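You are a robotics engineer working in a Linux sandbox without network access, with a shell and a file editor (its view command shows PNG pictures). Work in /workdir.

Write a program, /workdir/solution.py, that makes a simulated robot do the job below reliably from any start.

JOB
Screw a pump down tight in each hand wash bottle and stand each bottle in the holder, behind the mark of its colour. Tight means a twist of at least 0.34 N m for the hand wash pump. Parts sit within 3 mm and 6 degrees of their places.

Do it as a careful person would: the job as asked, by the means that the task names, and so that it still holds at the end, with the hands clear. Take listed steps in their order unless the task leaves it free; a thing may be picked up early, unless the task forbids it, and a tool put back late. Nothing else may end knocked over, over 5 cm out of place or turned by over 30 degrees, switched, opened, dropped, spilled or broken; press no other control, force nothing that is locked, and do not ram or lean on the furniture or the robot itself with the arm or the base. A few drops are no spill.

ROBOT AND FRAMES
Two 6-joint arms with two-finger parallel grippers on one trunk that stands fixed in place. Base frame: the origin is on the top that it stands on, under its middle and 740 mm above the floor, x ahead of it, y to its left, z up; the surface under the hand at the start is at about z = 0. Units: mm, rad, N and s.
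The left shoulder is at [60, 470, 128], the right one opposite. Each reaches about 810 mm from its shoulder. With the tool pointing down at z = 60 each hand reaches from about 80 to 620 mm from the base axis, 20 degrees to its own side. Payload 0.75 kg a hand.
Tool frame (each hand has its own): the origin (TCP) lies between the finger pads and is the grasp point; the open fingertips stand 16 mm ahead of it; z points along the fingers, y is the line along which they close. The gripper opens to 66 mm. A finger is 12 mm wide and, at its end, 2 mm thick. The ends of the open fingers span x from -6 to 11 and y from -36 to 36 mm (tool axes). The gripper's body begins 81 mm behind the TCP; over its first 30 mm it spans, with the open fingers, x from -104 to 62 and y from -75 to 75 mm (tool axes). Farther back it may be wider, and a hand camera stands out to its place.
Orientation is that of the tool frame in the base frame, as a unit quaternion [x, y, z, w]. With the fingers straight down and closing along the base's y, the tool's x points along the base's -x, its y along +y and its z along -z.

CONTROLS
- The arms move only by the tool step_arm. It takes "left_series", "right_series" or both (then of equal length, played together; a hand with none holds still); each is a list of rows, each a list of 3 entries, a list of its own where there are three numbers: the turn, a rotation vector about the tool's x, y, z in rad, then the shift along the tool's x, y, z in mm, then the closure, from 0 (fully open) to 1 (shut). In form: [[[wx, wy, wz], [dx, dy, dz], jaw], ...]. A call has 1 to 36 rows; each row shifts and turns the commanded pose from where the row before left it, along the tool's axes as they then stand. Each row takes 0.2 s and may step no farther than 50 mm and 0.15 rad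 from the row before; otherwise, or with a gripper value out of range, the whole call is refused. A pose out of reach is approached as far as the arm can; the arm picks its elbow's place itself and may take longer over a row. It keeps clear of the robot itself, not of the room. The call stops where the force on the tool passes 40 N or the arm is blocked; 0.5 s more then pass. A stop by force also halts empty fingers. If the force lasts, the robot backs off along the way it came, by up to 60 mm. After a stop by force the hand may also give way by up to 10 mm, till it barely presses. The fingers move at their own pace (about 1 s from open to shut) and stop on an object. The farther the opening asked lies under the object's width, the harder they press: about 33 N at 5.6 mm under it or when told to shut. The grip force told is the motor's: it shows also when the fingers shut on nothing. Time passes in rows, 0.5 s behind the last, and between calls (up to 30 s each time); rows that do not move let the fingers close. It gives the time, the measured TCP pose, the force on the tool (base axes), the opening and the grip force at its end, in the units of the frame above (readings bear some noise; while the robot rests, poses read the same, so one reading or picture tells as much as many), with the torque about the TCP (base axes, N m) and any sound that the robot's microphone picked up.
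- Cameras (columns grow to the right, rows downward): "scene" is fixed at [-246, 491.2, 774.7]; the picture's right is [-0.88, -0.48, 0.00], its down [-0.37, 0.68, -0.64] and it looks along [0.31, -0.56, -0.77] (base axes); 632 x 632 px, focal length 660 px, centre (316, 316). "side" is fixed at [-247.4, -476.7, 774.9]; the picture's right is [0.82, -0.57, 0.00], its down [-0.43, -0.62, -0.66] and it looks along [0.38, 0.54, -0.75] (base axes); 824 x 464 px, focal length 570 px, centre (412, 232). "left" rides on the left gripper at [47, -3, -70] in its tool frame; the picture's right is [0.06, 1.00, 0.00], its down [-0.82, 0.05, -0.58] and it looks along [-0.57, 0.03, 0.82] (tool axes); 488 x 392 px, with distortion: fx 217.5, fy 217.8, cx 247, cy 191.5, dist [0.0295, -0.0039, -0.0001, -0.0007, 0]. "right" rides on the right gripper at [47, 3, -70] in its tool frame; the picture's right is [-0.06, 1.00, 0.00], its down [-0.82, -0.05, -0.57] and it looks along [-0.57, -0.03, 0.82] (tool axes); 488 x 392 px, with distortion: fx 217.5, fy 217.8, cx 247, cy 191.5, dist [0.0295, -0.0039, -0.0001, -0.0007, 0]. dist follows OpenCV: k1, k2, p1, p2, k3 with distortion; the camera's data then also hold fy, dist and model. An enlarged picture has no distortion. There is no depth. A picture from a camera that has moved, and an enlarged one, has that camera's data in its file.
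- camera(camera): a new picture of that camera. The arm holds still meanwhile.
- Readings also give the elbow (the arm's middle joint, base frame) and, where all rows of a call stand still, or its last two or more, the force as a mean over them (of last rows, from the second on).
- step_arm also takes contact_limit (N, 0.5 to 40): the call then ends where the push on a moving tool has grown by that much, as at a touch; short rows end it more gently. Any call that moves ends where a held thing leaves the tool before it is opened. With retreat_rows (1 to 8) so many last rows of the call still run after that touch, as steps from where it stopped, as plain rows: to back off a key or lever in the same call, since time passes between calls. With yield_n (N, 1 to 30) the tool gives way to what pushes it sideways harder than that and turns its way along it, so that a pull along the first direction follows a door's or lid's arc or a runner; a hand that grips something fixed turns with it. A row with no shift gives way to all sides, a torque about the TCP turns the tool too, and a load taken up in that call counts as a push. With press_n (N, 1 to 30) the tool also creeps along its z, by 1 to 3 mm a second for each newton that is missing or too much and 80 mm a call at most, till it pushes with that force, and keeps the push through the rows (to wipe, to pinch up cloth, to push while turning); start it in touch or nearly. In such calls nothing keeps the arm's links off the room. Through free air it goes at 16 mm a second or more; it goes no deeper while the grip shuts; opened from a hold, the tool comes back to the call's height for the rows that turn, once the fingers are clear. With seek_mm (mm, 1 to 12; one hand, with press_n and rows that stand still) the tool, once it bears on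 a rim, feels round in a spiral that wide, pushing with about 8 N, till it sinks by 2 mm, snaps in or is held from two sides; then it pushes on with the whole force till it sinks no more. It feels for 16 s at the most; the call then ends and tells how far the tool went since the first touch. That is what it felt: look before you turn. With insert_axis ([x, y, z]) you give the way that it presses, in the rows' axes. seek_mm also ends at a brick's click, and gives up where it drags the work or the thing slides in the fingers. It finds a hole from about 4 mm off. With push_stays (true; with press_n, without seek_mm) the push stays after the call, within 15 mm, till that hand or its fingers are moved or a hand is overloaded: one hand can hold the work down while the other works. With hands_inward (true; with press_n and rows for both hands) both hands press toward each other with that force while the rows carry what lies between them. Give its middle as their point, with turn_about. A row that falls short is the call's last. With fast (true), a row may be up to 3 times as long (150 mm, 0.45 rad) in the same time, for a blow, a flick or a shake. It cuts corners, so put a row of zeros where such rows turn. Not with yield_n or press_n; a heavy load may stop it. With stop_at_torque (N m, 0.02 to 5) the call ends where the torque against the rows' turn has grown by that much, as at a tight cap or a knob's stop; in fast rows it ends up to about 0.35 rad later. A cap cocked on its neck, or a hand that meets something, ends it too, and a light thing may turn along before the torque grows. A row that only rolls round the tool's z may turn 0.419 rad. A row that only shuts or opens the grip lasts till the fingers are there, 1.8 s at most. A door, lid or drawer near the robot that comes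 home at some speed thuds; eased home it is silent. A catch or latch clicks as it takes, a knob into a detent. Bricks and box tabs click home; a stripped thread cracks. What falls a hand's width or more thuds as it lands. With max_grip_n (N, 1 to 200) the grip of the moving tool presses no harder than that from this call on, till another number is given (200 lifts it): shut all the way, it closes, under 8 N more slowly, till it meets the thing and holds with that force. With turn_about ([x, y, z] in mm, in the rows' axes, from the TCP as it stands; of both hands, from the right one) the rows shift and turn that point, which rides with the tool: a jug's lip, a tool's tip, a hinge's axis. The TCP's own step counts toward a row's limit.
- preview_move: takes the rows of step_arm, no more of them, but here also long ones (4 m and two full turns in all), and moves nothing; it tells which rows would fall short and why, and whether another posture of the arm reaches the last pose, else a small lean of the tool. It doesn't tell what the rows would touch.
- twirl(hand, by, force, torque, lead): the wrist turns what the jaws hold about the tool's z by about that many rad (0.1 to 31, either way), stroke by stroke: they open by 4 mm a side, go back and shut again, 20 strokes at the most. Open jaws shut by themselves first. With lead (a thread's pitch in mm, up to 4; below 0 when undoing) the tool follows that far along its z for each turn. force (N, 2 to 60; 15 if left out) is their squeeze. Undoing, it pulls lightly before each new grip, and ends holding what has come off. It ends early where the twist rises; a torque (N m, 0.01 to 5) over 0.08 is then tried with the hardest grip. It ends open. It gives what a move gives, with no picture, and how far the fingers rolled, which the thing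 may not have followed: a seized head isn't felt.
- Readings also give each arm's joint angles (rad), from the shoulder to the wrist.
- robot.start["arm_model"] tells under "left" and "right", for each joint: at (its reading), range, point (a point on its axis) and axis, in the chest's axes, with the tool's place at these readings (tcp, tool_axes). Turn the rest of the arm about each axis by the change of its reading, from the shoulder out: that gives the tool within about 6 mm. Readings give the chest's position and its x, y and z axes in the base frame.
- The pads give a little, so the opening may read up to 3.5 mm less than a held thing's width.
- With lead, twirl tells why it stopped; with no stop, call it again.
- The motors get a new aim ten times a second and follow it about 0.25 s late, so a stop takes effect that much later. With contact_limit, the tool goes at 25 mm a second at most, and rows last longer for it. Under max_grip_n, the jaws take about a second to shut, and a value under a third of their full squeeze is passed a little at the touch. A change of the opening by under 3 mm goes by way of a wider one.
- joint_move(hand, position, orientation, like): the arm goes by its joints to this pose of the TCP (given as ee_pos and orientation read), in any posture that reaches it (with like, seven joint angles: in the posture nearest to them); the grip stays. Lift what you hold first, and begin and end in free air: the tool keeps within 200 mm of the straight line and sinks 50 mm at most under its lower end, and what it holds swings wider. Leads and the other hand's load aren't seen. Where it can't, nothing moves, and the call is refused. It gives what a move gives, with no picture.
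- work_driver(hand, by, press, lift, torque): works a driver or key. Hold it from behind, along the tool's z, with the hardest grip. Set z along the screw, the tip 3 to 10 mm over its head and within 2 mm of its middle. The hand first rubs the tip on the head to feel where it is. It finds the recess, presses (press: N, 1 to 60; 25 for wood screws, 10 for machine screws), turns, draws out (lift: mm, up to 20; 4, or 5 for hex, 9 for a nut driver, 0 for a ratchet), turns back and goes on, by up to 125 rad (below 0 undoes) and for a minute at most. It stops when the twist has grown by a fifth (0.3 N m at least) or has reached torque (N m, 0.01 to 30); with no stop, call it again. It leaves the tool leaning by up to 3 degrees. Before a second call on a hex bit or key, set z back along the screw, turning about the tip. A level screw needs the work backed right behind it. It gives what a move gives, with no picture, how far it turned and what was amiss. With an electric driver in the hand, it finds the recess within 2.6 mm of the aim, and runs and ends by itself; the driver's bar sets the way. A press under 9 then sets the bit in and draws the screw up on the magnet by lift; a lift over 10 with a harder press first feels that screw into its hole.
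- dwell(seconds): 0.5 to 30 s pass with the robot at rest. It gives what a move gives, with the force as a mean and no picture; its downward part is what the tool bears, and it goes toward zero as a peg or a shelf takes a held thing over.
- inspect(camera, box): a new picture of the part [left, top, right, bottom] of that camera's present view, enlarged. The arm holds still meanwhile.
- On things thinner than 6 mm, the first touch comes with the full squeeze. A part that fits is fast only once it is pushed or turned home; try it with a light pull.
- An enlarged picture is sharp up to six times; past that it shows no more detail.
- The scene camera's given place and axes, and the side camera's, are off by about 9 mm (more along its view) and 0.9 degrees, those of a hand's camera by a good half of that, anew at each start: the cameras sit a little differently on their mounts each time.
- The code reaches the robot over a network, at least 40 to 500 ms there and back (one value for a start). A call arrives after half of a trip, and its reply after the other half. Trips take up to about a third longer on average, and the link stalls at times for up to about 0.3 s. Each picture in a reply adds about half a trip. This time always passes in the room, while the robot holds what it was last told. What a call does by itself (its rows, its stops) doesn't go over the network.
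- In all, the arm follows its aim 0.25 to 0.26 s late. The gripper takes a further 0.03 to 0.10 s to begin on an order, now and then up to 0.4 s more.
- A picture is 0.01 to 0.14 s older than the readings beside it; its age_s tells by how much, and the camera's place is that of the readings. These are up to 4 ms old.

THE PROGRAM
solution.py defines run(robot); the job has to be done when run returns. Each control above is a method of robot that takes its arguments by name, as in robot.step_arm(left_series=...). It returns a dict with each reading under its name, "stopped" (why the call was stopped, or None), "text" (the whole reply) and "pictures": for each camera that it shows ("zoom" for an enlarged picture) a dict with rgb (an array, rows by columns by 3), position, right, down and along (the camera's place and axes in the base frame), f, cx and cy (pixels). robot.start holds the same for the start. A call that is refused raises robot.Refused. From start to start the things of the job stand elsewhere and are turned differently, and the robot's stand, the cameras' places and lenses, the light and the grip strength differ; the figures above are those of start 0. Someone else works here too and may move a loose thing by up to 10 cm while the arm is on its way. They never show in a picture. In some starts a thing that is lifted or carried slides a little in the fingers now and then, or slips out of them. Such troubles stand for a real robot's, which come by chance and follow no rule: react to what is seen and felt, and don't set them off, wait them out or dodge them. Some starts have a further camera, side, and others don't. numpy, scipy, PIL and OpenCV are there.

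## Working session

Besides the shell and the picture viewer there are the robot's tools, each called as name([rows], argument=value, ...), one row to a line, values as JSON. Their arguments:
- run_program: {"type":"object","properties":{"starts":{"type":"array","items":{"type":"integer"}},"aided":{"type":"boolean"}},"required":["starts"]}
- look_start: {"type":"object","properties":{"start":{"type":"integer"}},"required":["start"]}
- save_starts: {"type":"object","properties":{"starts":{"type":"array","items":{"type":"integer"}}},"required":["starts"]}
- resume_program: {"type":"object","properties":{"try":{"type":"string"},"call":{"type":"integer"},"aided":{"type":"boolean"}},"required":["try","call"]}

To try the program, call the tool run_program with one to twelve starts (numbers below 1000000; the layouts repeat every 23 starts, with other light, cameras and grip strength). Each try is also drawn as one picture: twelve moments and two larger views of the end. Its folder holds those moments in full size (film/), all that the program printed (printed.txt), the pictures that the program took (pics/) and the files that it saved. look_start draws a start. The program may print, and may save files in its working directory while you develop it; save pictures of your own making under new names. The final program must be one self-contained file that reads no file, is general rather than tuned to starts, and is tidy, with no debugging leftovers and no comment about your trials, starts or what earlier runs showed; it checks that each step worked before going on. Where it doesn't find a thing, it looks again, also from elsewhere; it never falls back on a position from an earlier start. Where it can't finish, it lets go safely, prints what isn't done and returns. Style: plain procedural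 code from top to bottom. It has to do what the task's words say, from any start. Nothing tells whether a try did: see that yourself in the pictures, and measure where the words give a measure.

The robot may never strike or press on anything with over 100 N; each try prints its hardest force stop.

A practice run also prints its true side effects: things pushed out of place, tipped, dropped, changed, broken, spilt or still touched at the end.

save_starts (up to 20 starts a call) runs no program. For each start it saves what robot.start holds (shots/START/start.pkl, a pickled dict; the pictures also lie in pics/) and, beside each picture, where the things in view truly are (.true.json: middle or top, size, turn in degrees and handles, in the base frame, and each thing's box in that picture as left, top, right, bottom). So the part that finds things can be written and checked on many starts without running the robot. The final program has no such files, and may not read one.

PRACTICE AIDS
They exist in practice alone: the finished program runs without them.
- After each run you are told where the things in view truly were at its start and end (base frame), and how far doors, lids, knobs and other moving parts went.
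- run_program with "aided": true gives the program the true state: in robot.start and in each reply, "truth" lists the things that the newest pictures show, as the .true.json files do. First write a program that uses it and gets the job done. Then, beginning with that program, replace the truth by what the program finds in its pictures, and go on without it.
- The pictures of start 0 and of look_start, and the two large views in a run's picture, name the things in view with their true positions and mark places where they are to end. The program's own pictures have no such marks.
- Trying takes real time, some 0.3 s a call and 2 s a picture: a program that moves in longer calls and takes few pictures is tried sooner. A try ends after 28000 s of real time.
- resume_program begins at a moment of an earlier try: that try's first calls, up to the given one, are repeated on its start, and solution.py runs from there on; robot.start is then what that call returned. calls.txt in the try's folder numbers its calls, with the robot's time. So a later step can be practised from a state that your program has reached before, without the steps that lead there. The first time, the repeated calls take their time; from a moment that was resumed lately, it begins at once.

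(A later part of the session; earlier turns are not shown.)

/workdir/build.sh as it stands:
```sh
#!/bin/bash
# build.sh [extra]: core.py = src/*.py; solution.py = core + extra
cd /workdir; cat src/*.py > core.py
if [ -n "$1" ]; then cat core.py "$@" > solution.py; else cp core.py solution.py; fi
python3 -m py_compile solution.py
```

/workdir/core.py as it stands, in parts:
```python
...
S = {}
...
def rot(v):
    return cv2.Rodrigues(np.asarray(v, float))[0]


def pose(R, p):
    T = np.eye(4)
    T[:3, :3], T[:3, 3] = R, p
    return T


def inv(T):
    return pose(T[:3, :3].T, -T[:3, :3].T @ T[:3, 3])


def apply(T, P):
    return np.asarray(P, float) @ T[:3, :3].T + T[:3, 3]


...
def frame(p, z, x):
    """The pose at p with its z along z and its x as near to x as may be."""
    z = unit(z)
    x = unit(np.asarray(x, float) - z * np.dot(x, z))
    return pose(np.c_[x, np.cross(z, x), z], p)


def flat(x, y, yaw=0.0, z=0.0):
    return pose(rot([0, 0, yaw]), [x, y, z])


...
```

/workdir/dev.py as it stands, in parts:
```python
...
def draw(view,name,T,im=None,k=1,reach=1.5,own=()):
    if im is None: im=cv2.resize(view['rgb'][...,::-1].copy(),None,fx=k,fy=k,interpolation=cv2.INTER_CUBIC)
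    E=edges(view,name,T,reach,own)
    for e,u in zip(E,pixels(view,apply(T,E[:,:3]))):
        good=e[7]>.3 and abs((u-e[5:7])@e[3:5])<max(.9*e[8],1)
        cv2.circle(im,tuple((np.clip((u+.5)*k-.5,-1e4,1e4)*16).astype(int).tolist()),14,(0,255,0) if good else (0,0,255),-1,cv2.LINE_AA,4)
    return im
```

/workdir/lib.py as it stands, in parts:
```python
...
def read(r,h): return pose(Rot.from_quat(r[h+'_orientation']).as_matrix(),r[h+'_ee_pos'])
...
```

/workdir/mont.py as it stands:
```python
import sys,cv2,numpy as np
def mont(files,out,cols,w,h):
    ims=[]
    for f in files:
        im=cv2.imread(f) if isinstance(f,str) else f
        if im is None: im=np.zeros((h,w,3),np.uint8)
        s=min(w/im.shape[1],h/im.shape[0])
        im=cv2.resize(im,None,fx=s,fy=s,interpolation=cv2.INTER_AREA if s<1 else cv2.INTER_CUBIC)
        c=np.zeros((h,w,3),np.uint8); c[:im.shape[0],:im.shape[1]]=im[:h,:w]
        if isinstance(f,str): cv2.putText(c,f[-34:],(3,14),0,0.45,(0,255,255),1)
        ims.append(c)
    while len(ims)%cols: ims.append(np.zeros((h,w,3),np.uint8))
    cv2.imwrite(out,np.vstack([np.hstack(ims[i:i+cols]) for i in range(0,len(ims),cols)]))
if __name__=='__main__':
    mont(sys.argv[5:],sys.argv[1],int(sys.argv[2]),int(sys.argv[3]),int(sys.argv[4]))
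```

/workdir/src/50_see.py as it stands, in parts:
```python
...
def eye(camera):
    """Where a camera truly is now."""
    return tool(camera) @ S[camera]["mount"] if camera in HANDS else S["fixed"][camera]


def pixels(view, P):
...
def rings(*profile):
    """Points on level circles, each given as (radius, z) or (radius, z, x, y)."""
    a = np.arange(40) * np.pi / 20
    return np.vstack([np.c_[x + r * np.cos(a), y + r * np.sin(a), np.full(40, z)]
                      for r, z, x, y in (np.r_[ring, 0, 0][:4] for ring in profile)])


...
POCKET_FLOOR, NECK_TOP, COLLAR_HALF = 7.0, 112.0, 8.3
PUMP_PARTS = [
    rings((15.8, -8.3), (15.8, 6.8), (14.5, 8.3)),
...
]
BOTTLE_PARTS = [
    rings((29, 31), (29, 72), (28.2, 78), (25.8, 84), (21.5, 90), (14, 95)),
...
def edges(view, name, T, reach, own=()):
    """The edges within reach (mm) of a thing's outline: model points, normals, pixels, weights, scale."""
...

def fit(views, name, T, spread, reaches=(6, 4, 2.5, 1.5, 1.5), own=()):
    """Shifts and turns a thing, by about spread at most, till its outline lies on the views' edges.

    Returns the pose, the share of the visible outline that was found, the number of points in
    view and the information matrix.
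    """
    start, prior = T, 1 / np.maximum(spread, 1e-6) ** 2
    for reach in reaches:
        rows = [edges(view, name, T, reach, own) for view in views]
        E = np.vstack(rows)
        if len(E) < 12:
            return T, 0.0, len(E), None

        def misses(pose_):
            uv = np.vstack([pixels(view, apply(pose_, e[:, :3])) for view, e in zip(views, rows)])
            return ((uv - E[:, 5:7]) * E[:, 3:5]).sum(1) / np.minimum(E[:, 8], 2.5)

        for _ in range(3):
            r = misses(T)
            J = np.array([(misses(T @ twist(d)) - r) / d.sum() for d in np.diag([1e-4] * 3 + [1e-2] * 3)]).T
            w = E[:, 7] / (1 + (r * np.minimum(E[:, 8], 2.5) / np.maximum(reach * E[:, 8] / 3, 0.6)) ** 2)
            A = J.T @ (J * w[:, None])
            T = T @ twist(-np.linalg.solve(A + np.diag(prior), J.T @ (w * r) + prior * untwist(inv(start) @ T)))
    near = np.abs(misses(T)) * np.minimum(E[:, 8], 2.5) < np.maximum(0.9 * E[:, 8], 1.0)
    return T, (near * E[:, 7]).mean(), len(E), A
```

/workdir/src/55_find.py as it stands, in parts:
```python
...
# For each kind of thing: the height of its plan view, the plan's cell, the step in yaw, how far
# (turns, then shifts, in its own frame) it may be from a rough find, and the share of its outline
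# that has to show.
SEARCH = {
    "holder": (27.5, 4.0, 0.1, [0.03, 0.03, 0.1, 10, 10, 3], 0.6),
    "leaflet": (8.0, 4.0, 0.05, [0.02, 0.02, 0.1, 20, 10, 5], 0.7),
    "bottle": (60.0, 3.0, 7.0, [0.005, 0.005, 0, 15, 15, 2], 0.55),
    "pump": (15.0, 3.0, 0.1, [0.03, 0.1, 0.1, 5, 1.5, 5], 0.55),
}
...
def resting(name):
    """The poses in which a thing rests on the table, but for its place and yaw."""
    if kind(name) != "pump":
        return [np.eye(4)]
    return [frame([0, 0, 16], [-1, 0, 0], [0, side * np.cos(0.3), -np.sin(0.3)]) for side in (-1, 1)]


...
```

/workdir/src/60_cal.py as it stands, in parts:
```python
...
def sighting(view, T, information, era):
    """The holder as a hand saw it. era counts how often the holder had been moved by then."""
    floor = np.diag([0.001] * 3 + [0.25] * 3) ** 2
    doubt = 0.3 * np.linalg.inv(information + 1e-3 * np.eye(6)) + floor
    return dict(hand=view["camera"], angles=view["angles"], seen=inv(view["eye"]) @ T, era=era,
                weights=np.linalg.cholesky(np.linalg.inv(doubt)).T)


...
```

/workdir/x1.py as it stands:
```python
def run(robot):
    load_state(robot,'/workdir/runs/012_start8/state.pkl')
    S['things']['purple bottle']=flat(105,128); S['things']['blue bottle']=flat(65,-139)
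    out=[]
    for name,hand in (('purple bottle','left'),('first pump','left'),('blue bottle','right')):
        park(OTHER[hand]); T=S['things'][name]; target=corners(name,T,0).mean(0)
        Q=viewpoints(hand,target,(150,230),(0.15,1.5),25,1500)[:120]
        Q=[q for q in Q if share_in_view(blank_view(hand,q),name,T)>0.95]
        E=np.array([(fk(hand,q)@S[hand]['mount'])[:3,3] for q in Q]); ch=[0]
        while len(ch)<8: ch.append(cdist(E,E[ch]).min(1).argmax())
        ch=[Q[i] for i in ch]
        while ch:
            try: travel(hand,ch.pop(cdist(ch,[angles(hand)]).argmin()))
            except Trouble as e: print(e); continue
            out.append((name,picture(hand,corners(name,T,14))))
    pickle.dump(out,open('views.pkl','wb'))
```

View /workdir/v/a.png

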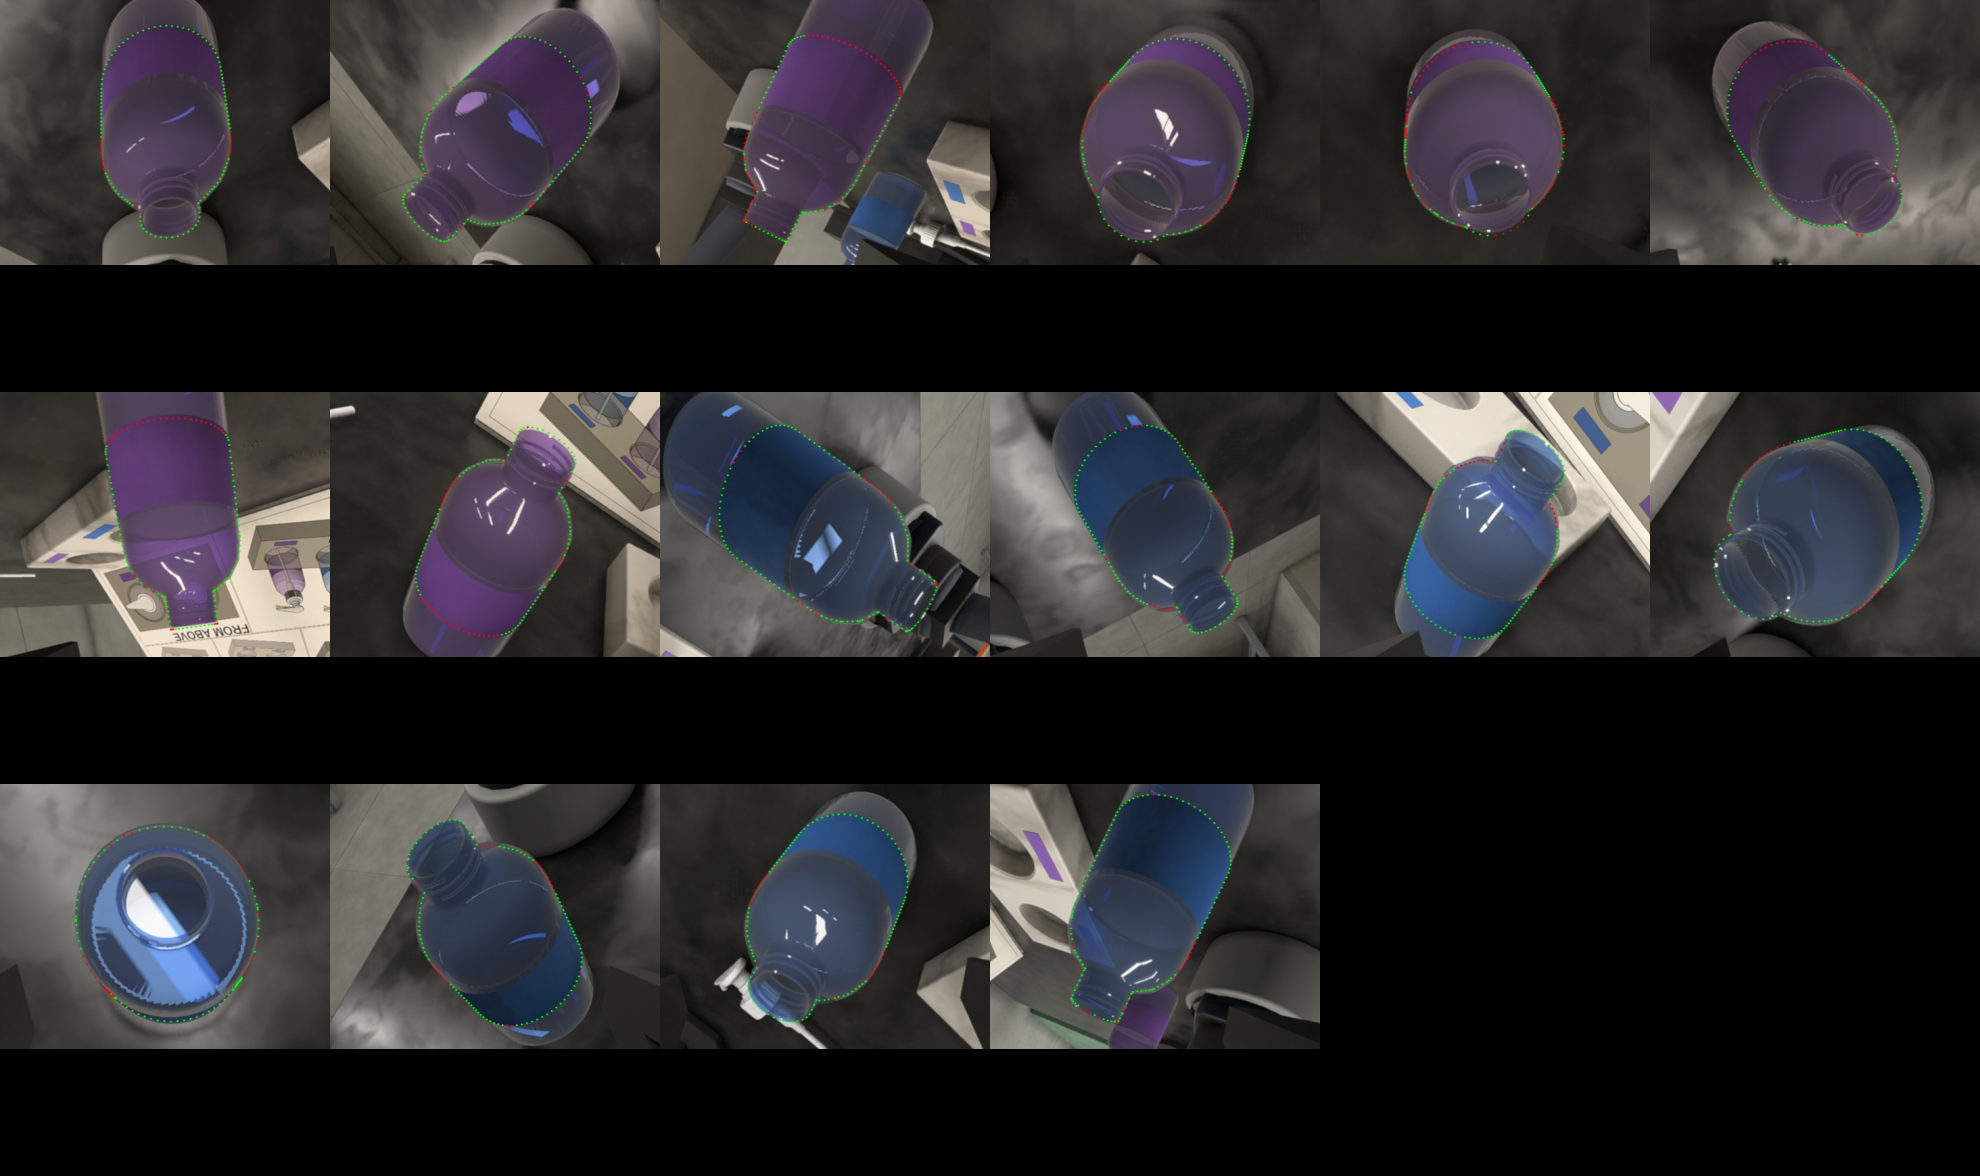

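View /workdir/v/b.png

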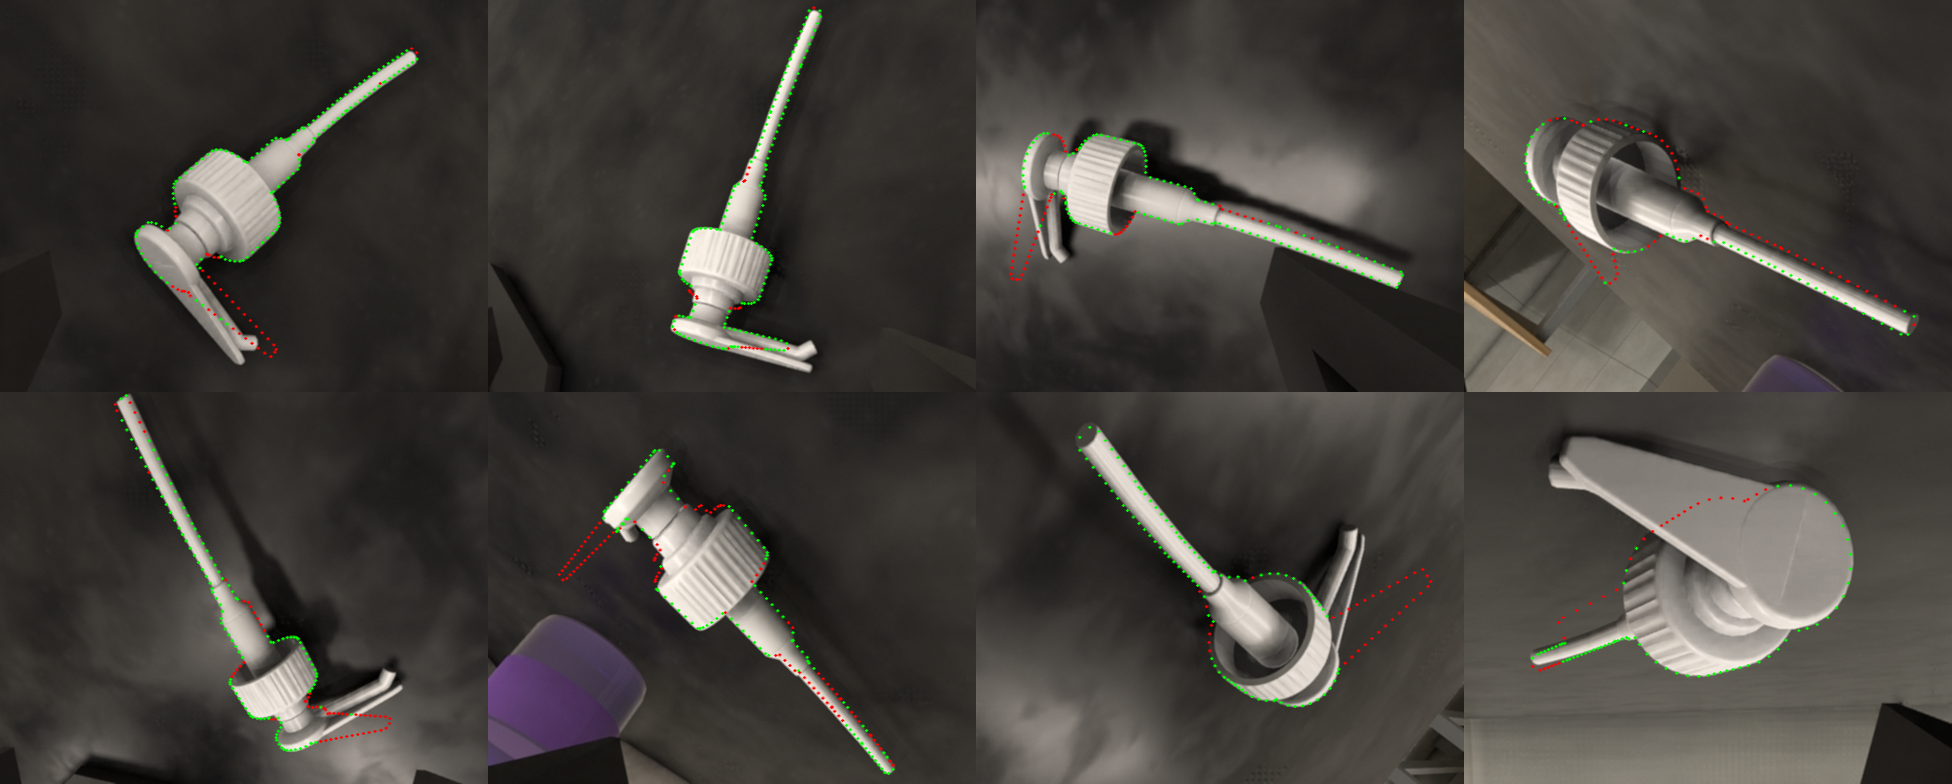

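```bash
cd /workdir && python3 - <<'E'
p='/workdir/src/50_see.py'; s=open(p).read()
a=s.index('def fit(')
s=s[:a]+'''def fit(views, name, start, spread, reaches, axes=np.eye(3), own=()):
    """Turns and shifts a thing along the axes, by about spread, till its outline lies on edges.

    Returns the pose, the share of the visible outline that was found, the number of points in
    view and the information matrix.
    """
    def nudged(d):
        return pose(rot(axes @ d[:3]) @ start[:3, :3], start[:3, 3] + axes @ d[3:])

    def misses(d):
        uv = np.vstack([pixels(view, apply(nudged(d), e[:, :3])) for view, e in zip(views, rows)])
        return ((uv - E[:, 5:7]) * E[:, 3:5]).sum(1)

    d = np.zeros(6)
    for reach in reaches:
        rows = [edges(view, name, nudged(d), reach, own) for view in views]
        E = np.vstack(rows)
        if len(E) < 12:
            return start, 0.0, len(E), None
        prior, scale = len(E) / 25 / np.maximum(spread, 1e-6) ** 2, E[:, 8]
        J = np.array([(misses(d + h) - misses(d)) / h.sum() for h in np.diag([1e-4] * 3 + [1e-2] * 3)]).T
        for _ in range(4):
            r = misses(d)
            w = E[:, 7] / (1 + (r / np.maximum(reach * scale / 3, 0.6)) ** 2) / np.maximum(scale / 2, 1) ** 2
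            A = J.T @ (J * w[:, None])
            d = d - np.linalg.solve(A + np.diag(prior), J.T @ (w * r) + prior * d)
    near = np.abs(misses(d)) < np.maximum(0.9 * scale, 1.0)
    return nudged(d), (near * E[:, 7]).mean(), len(E), A


'''
open(p,'w').write(s)
p='/workdir/src/60_cal.py'; s=open(p).read()
s=s.replace('''    doubt = 0.3 * np.linalg.inv(information + 1e-3 * np.eye(6)) + floor
''','''    turned = np.kron(np.eye(2), T[:3, :3])
    doubt = 0.15 * turned.T @ np.linalg.inv(information + 1e-3 * np.eye(6)) @ turned + floor
''')
open(p,'w').write(s)
p='/workdir/src/55_find.py'; s=open(p).read()
s=s.replace("[0.03, 0.03, 0.1, 10, 10, 3]","[0.02, 0.02, 0.1, 20, 20, 2]").replace("[0.02, 0.02, 0.1, 20, 10, 5]","[0.02, 0.02, 0.1, 25, 25, 3]").replace("[0.005, 0.005, 0, 15, 15, 2]","[0.005, 0.005, 0, 20, 20, 1]").replace("[0.03, 0.1, 0.1, 5, 1.5, 5]","[0.015, 0.015, 0.15, 10, 10, 1.5]")
s=s.replace("(turns, then shifts, in its own frame)","(turns, then shifts)")
open(p,'w').write(s)
E
./build.sh; cat > t.py <<'E'
from dev import *
from mont import mont
S.update(pickle.load(open('runs/012_start8/state.pkl','rb')))
V=pickle.load(open('runs/013_start8/views.pkl','rb'))
S['things']['purple bottle']=flat(106.4,127.7); S['things']['blue bottle']=flat(65.1,-139.3)
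def rod(a,b,r):
    a,b=np.array(a,float),np.array(b,float); R=frame(a,b-a,[0,1,0])[:3,:3]; c=rings((r,0))[::4]@R.T
    return np.r_[a+c,b+c]
def pump(p):
    return [rings((p['cr'],p['c0']),(p['cr'],p['c1']-1.2),(p['cr']-1.2,p['c1'])),
      rings((p['hr'],p['h0']),(p['hr'],p['h1']-1),(p['hr']-1,p['h1'])),
      rings((p['r1'],8),(p['r1'],p['z1'])),rings((p['r2'],12),(p['r2'],p['z2'])),rings((p['r3'],16),(p['r3'],24)),
      np.array([[x,s*y,z] for x,y,z in((p['px0'],p['py0'],p['h1']),(p['px0'],p['py0'],p['h1']-2),(p['px1'],p['py1'],p['pz1']),(p['px1'],p['py1'],p['pz1']-1.7)) for s in(-1,1)]),
      rod([6,0,p['qz0']],[p['qx1'],0,p['qz1']],p['qr']),rod([p['qx1'],0,p['qz1']],[p['qx2'],0,p['qz2']],p['qr']),
      rings((p['br'],-8),(p['br'],p['b0']),(p['nr'],p['b1'])),rings((p['nr'],-33),(p['nr'],p['n0'])),
      rings((p['tr'],-41),(p['tr'],-61,p['t1'],0)),rings((p['tr'],-61,p['t1'],0),(p['tr'],-81,p['t2'],0)),rings((p['tr'],-81,p['t2'],0),(p['tr'],p['tz'],p['t3'],0))]
def bottle(p):
    return [rings((p['lr'],p['l0']),(p['lr'],p['l1'])),rings((p['r0'],p['l1']),(p['r0'],72),(p['r1'],78),(p['r2'],84),(p['r3'],89),(p['r4'],93),(13,p['z5'])),rings((p['nr'],96),(p['nr'],p['nz']))]
def score(vs,Ts):
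    t=0
    for (n,v) in vs:
        E=edges(v,n,Ts[n],1.5); r=((pixels(v,apply(Ts[n],E[:,:3]))-E[:,5:7])*E[:,3:5]).sum(1)/E[:,8]
        t+=(E[:,7]*np.exp(-.5*(r/.45)**2)).mean()
    return t/len(vs)
def tune(p,build,attr,names,spread):
    vs=[x for x in V if x[0] in names]; Ts={n:S['things'][n] for n in names}
    for stepsize in(1,.6,.3,.2):
        setattr(core,attr,build(p))
        for n in names: Ts[n]=fit([v for m,v in vs if m==n],n,Ts[n],spread,(4,2.5,1.5,1.5))[0]
        best=score(vs,Ts)
        for k in p:
            for sg in(1,-1):
                while True:
                    q=dict(p); q[k]+=sg*stepsize; setattr(core,attr,build(q)); sc=score(vs,Ts)
                    if sc>best+2e-4: best=sc; p=q
                    else: break
        print(round(best,3),flush=True)
    setattr(core,attr,build(p)); print({k:round(v,1) for k,v in p.items()},Ts)
    return [draw(v,n,Ts[n]) for n,v in vs]
S['things']['first pump']=flat(135.8,268.7,np.radians(-15))@resting('first pump')[0]
ims=tune(dict(cr=15.8,c0=-8.3,c1=8.3,hr=12,h0=23.3,h1=28.2,r1=10.2,z1=12,r2=7.7,z2=16,r3=6.5,px0=4,py0=10.5,px1=42,py1=2.5,pz1=28,qz0=24,qx1=38,qz1=24.5,qr=2,qx2=41.5,qz2=21,br=6.2,b0=-29,b1=-33,nr=3.1,n0=-41,tr=2.3,t1=.6,t2=2,t3=4,tz=-99.5),pump,'PUMP_PARTS',['first pump'],[.1]*3+[5]*3)
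mont(ims,'v/b.png',4,488,392)
tune(dict(lr=29,l0=31,l1=63,r0=28.5,r1=28,r2=25.8,r3=22,r4=17.5,z5=95.5,nr=12.3,nz=112),bottle,'BOTTLE_PARTS',['blue bottle','purple bottle'],[0,0,0,5,5,0])
E
time python3 t.py
```

```text
0.68
0.69
0.704
0.716
{'cr': 16.0, 'c0': -8.6, 'c1': 7.7, 'hr': 12, 'h0': 24.0, 'h1': 28.5, 'r1': 8.2, 'z1': 12, 'r2': 7.7, 'z2': 15, 'r3': 6.8, 'px0': 2.4, 'py0': 10.2, 'px1': 42, 'py1': 2.5, 'pz1': 28.2, 'qz0': 22, 'qx1': 40.2, 'qz1': 22.7, 'qr': 1.7, 'qx2': 40.5, 'qz2': 20.8, 'br': 6.2, 'b0': -29, 'b1': -35.3, 'nr': 3.3, 'n0': -40.4, 'tr': 2.3, 't1': 0.6, 't2': 2, 't3': 4, 'tz': -99.5} {'first pump': array([[ -0.24,  -0.08,  -0.97, 135.84],
       [ -0.92,  -0.31,   0.25, 268.62],
       [ -0.32,   0.95,  -0.  ,  15.74],
       [  0.  ,   0.  ,   0.  ,   1.  ]])}
0.609
0.63
0.674
0.679
{'lr': 29.3, 'l0': 30.1, 'l1': 63.4, 'r0': 28.1, 'r1': 26.4, 'r2': 25.5, 'r3': 22.3, 'r4': 15.5, 'z5': 94.9, 'nr': 12.6, 'nz': 111.4} {'blue bottle': array([[   1.  ,   -0.  ,   -0.  ,   65.03],
       [   0.  ,    1.  ,   -0.  , -139.05],
       [   0.  ,    0.  ,    1.  ,    0.  ],
       [   0.  ,    0.  ,    0.  ,    1.  ]]), 'purple bottle': array([[  1.  ,   0.  ,  -0.  , 106.36],
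       [ -0.  ,   1.  ,   0.  , 127.42],
       [  0.  ,  -0.  ,   1.  ,  -0.  ],
       [  0.  ,   0.  ,   0.  ,   1.  ]])}
real	0m35.868s
user	0m35.611s
sys	0m0.358s
```

View /workdir/v/b.png

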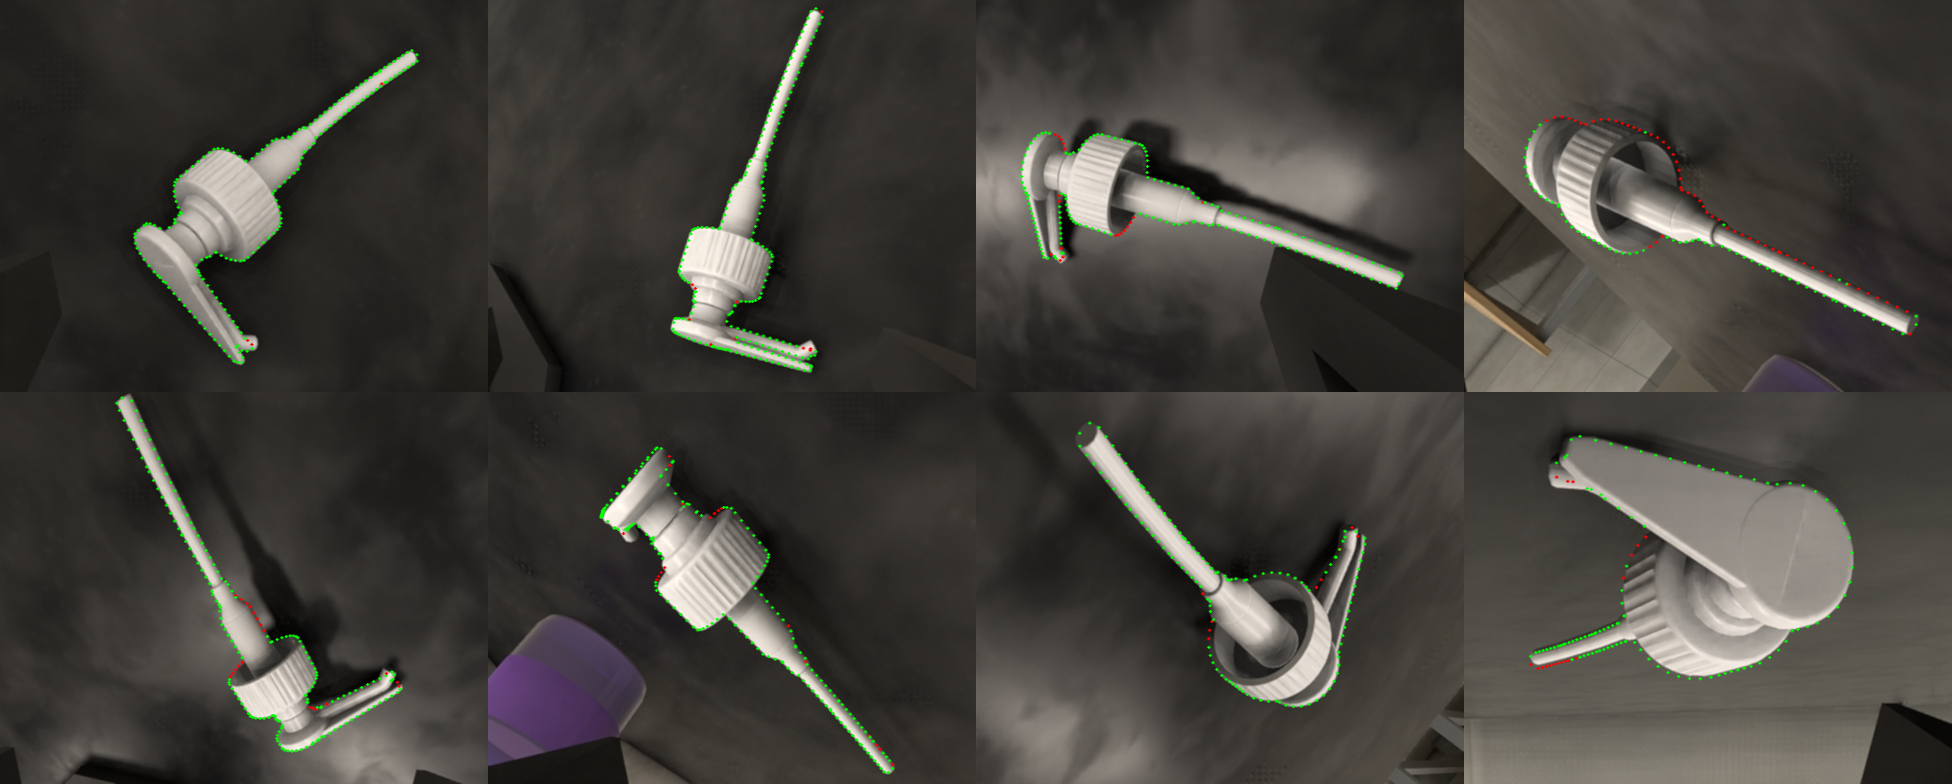

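```bash
cd /workdir && ls && cat build.sh x_dev.py && cat src/10_head.py src/20_kin.py src/30_move.py
```

```text
C008.pkl
C015.pkl
__pycache__
all.pkl
build.sh
core.py
dev.py
em.py
lay.py
lib.py
lib0.py
mont.py
p.out
pics
pnp.py
pnp1.pkl
pnp10.pkl
pnp17.pkl
pnp8.pkl
runs
shots
solution.py
src
start0
t.py
t2.py
v
vis.py
x1.py
x_dev.py
#!/bin/bash
# build.sh [extra]: core.py = src/*.py; solution.py = core + extra
cd /workdir; cat src/*.py > core.py
if [ -n "$1" ]; then cat core.py "$@" > solution.py; else cp core.py solution.py; fi
python3 -m py_compile solution.py
import pickle,sys,time
sys.path.insert(0,'/workdir')
np.set_printoptions(precision=2,suppress=True,linewidth=170)
def save_state(name='state.pkl'):
    pickle.dump({k:v for k,v in S.items() if k!='robot'},open(name,'wb'))
def load_state(robot,path):
    S.update(pickle.load(open(path,'rb'))); S['robot']=robot; S['now']=robot.start
"""Screws a pump into each hand wash bottle and stands each bottle in the holder.

Lengths are in mm and angles in rad. A pose is a 4 x 4 matrix in the base frame.
"""
import cv2
import numpy as np
from scipy.optimize import least_squares
from scipy.sparse.csgraph import dijkstra
from scipy.spatial.distance import cdist
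from scipy.spatial.transform import Rotation

HANDS = ("left", "right")
OTHER = {"left": "right", "right": "left"}
COLOURS = ("blue", "purple")
UP = np.array([0.0, 0.0, 1.0])

# What the program knows: the robot, its last readings, each arm's state and the things found.
S = {}


class Trouble(Exception):
    """A step did not work; the message says which."""


# ---------------------------------------------------------------- geometry

def unit(v):
    return np.asarray(v, float) / np.linalg.norm(v)


def rot(v):
    return cv2.Rodrigues(np.asarray(v, float))[0]


def pose(R, p):
    T = np.eye(4)
    T[:3, :3], T[:3, 3] = R, p
    return T


def inv(T):
    return pose(T[:3, :3].T, -T[:3, :3].T @ T[:3, 3])


def apply(T, P):
    return np.asarray(P, float) @ T[:3, :3].T + T[:3, 3]


def twist(v):
    """The pose that turns by the rotation vector v[:3] and shifts by v[3:]."""
    return pose(rot(v[:3]), v[3:])


def untwist(T):
    return np.r_[Rotation.from_matrix(T[:3, :3]).as_rotvec(), T[:3, 3]]


def frame(p, z, x):
    """The pose at p with its z along z and its x as near to x as may be."""
    z = unit(z)
    x = unit(np.asarray(x, float) - z * np.dot(x, z))
    return pose(np.c_[x, np.cross(z, x), z], p)


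def flat(x, y, yaw=0.0, z=0.0):
    return pose(rot([0, 0, yaw]), [x, y, z])


def moved(T, shift):
    return pose(T[:3, :3], T[:3, 3] + shift)


def heading(angle):
    return np.array([np.cos(angle), np.sin(angle), 0.0])


def bearing(v):
    return np.arctan2(v[1], v[0])


def wrap(angle):
    return (angle + np.pi) % (2 * np.pi) - np.pi


def levelled(T):
    return flat(T[0, 3], T[1, 3], bearing(T[:3, 0]))


def lean(T):
    return np.arccos(np.clip(T[2, 2], -1, 1))


# ---------------------------------------------------------------- the arms' kinematics

SHOULDER = {"left": np.array([60.0, 470.0, 128.0]), "right": np.array([60.0, -470.0, 128.0])}
SENSE = {"left": -1.0, "right": 1.0}
UPPER_ARM = np.array([59.55, 0.0, 300.0])
FOREARM, WRIST_TO_TCP = 300.0, 199.8
# The joints' ranges, less a margin; the wrist's bend also keeps off its singular zero.
LOW = np.array([-2.9, -1.7, 0.15, -2.95, 0.25, -2.98])
HIGH = np.array([2.9, 1.17, 3.0, 2.95, 2.15, 2.98])
OPEN = 66.0


def turns(axis, angles):
    R = np.zeros((len(angles), 3, 3))
    i, j = (axis + 1) % 3, (axis + 2) % 3
    R[:, axis, axis] = 1
    R[:, i, i] = R[:, j, j] = np.cos(angles)
    R[:, j, i] = np.sin(angles)
    R[:, i, j] = -np.sin(angles)
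    return R


def chain(hand, Q):
    """Tool poses, elbows and wrists for rows of joint angles."""
    Q, s = np.atleast_2d(Q), SENSE[hand]
    R = turns(2, s * Q[:, 0]) @ turns(1, Q[:, 1])
    elbow = SHOULDER[hand] + R @ UPPER_ARM
    R = R @ turns(1, Q[:, 2])
    wrist = elbow + FOREARM * R[:, :, 2]
    T = np.tile(np.eye(4), (len(Q), 1, 1))
    T[:, :3, :3] = R @ turns(2, s * Q[:, 3]) @ turns(1, Q[:, 4]) @ turns(2, s * Q[:, 5])
    T[:, :3, 3] = wrist + WRIST_TO_TCP * T[:, :3, 2]
    base = S[hand]["base"]
    return base @ T, apply(base, elbow), apply(base, wrist)


def fk(hand, q):
    return chain(hand, q)[0][0]


def ik(hand, T):
    """Rows of joint angles (elbow up, wrist bent forward) for tool poses; NaN out of reach."""
    T, s = inv(S[hand]["base"]) @ np.reshape(T, (-1, 4, 4)), SENSE[hand]
    w = T[:, :3, 3] - WRIST_TO_TCP * T[:, :3, 2] - SHOULDER[hand]
    d, upper = np.linalg.norm(w, axis=1), np.linalg.norm(UPPER_ARM)
    yaw, slope = np.arctan2(w[:, 1], w[:, 0]), np.arccos(w[:, 2] / d)
    with np.errstate(invalid="ignore"):
        q2 = slope - np.arccos((upper ** 2 + d ** 2 - FOREARM ** 2) / (2 * upper * d))
        fore = slope + np.arccos((FOREARM ** 2 + d ** 2 - upper ** 2) / (2 * FOREARM * d))
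    q2 -= np.arctan2(UPPER_ARM[0], UPPER_ARM[2])
    M = turns(1, -fore) @ turns(2, -yaw) @ T[:, :3, :3]
    return np.c_[s * yaw, q2, fore - q2, s * np.arctan2(M[:, 1, 2], M[:, 0, 2]),
                 np.arccos(np.clip(M[:, 2, 2], -1, 1)), s * np.arctan2(M[:, 2, 1], -M[:, 2, 0])]


def slack(hand, Q):
    """How far each row of true joint angles is from its nearest limit; below 0 out of reach."""
    Q = np.atleast_2d(Q) - S[hand]["offset"]
    return np.nan_to_num(np.minimum(Q - LOW, HIGH - Q).min(1), nan=-1.0)


def motor_angles(hand):
    """The joints as the motors read them, made finer by the TCP's reading."""
    now = S["now"]
    q = np.array(now[hand + "_joint angles"])[[0, 1, 3, 4, 5, 6]]
    P = chain(hand, q + np.r_[np.zeros((1, 6)), 1e-4 * np.eye(6)])[0][:, :3, 3]
    J = (P[1:] - P[0]).T / 1e-4
    miss = apply(S[hand]["base"], now[hand + "_ee_pos"]) - P[0]
    return q + J.T @ np.linalg.solve(J @ J.T + 1e4 * np.eye(3), miss)


def angles(hand):
    return motor_angles(hand) + S[hand]["offset"]


def tool(hand):
    return fk(hand, angles(hand))


def width(hand):
    return S["now"][hand + "_grip_width"]


# ---------------------------------------------------------------- moving the soft joints

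# How far each joint trails its command through friction.
FRICTION = np.array([4.0, 9.0, 8.5, 4.0, 2.5, 5.0]) * 1e-3


def sag(hand, Q):
    """How far the shoulder and the elbow come to rest below their commands."""
    T, elbow, wrist = chain(hand, Q)
    out = np.c_[np.cos(SENSE[hand] * Q[:, 0]), np.sin(SENSE[hand] * Q[:, 0])]
    e, w, t = (((P - SHOULDER[hand])[:, :2] * out).sum(1) for P in (elbow, wrist, T[:, :3, 3]))
    forearm = 1.25 * (w - e) + 0.38 * (t - w)
    drop = np.zeros_like(Q)
    drop[:, 1] = 2.4e-5 * (2.25 * e + forearm)
    drop[:, 2] = 2.6e-5 * forearm
    return drop


def rest_command(hand):
    """The command under which the arm would rest where it is now."""
    q = motor_angles(hand)
    return q - sag(hand, q[None])[0]


def step(hand, rows, **options):
    S["now"] = S["robot"].step_arm(**{hand + "_series": rows}, **options)
    return S["now"]["stopped"]


def follow(hand, Q, **options):
    """Runs through rows of true joint angles, one in 0.2 s. Returns why it stopped, or None."""
    arm = S[hand]
    Q = np.atleast_2d(Q) - arm["offset"]
    last, commands = motor_angles(hand), [arm["command"]]
    for q, drop in zip(Q, sag(hand, Q)):
        arm["drag"] = np.clip(arm["drag"] + 4 * (q - last), -FRICTION, FRICTION)
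        commands.append(q - drop + arm["drag"])
        last = q
    T = chain(hand, np.array(commands))[0]
    rows = []
    for a, b in zip(T, T[1:]):
        d = untwist(inv(a) @ b)
        n = int(max(np.linalg.norm(d[:3]) / 0.145, np.linalg.norm(d[3:]) / 49)) + 1
        for k in range(n):
            shift = rot(-d[:3] * k / n) @ d[3:] / n
            rows.append([(d[:3] / n).tolist(), shift.tolist(), arm["jaw"]])
    for i in range(0, len(rows), 36):
        stopped = step(hand, rows[i:i + 36], **options)
        if stopped:
            arm["command"], arm["drag"] = rest_command(hand), np.zeros(6)
            return stopped
    arm["command"] = commands[-1]
    return None


def paced(hand, Q, speed):
    """Rows along a path of joint angles, at speed mm a row, with a soft start and stop."""
    Q = np.array(Q)
    T = chain(hand, Q)[0]
    length = np.maximum(np.linalg.norm(np.diff(T[:, :3, 3], axis=0), axis=1),
                        260 * np.abs(np.diff(Q, axis=0)).max(1))
    along = np.r_[0, np.cumsum(length + 1e-9)]
    n = int(np.ceil(along[-1] / speed)) + 3
    k = np.arange(n)
    s = np.cumsum(np.minimum(1, np.minimum((k + 1) / 2.5, ((n - k) / 4) ** 1.5)))
    return np.array([np.interp(s / s[-1] * along[-1], along, column) for column in Q.T]).T


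def line(hand, A, B):
    """Joint angles along the straight line from one tool pose to another."""
    d = untwist(inv(A) @ B)
    n = int(max(np.linalg.norm(d[:3]) / 0.06, np.linalg.norm(d[3:]) / 10)) + 2
    return ik(hand, [A @ twist(d * t) for t in np.linspace(0, 1, n)])


def settle(hand, q, within=1.0):
    """Nudges an arm in free air till its TCP is that near to where the joint angles put it."""
    for _ in range(4):
        error = angles(hand) - q
        miss = np.linalg.norm(tool(hand)[:3, 3] - fk(hand, q)[:3, 3])
        if miss < within and np.abs(error).max() < 0.02:
            return
        if miss > 2.5 or np.abs(error).max() > 0.02:
            S[hand]["command"] = S[hand]["command"] + 0.8 * error
        follow(hand, [q, q])
    if np.linalg.norm(tool(hand)[:3, 3] - fk(hand, q)[:3, 3]) > 6:
        raise Trouble(f"the {hand} arm does not get to where it is sent")


def slide(hand, T, speed=10, within=None, **options):
    """Moves the tool along a straight line. Returns why it stopped, or None."""
    Q = line(hand, tool(hand), T)
    if slack(hand, Q).min() < -0.04:
        raise Trouble(f"a pose is out of the {hand} arm's reach")
    stopped = follow(hand, paced(hand, Q, speed), **options)
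    if within and not stopped:
        settle(hand, Q[-1], within)
    return stopped


def set_jaws(hand, opening, **options):
    """Opens or shuts the fingers, and returns the opening that they come to."""
    S[hand]["jaw"] = 1 - opening / OPEN
    still = [[0, 0, 0], [0, 0, 0], S[hand]["jaw"]]
    step(hand, [still], **options)
    for _ in range(4):
        before = width(hand)
        step(hand, [still])
        if abs(width(hand) - before) < 0.4:
            break
    return width(hand)
```

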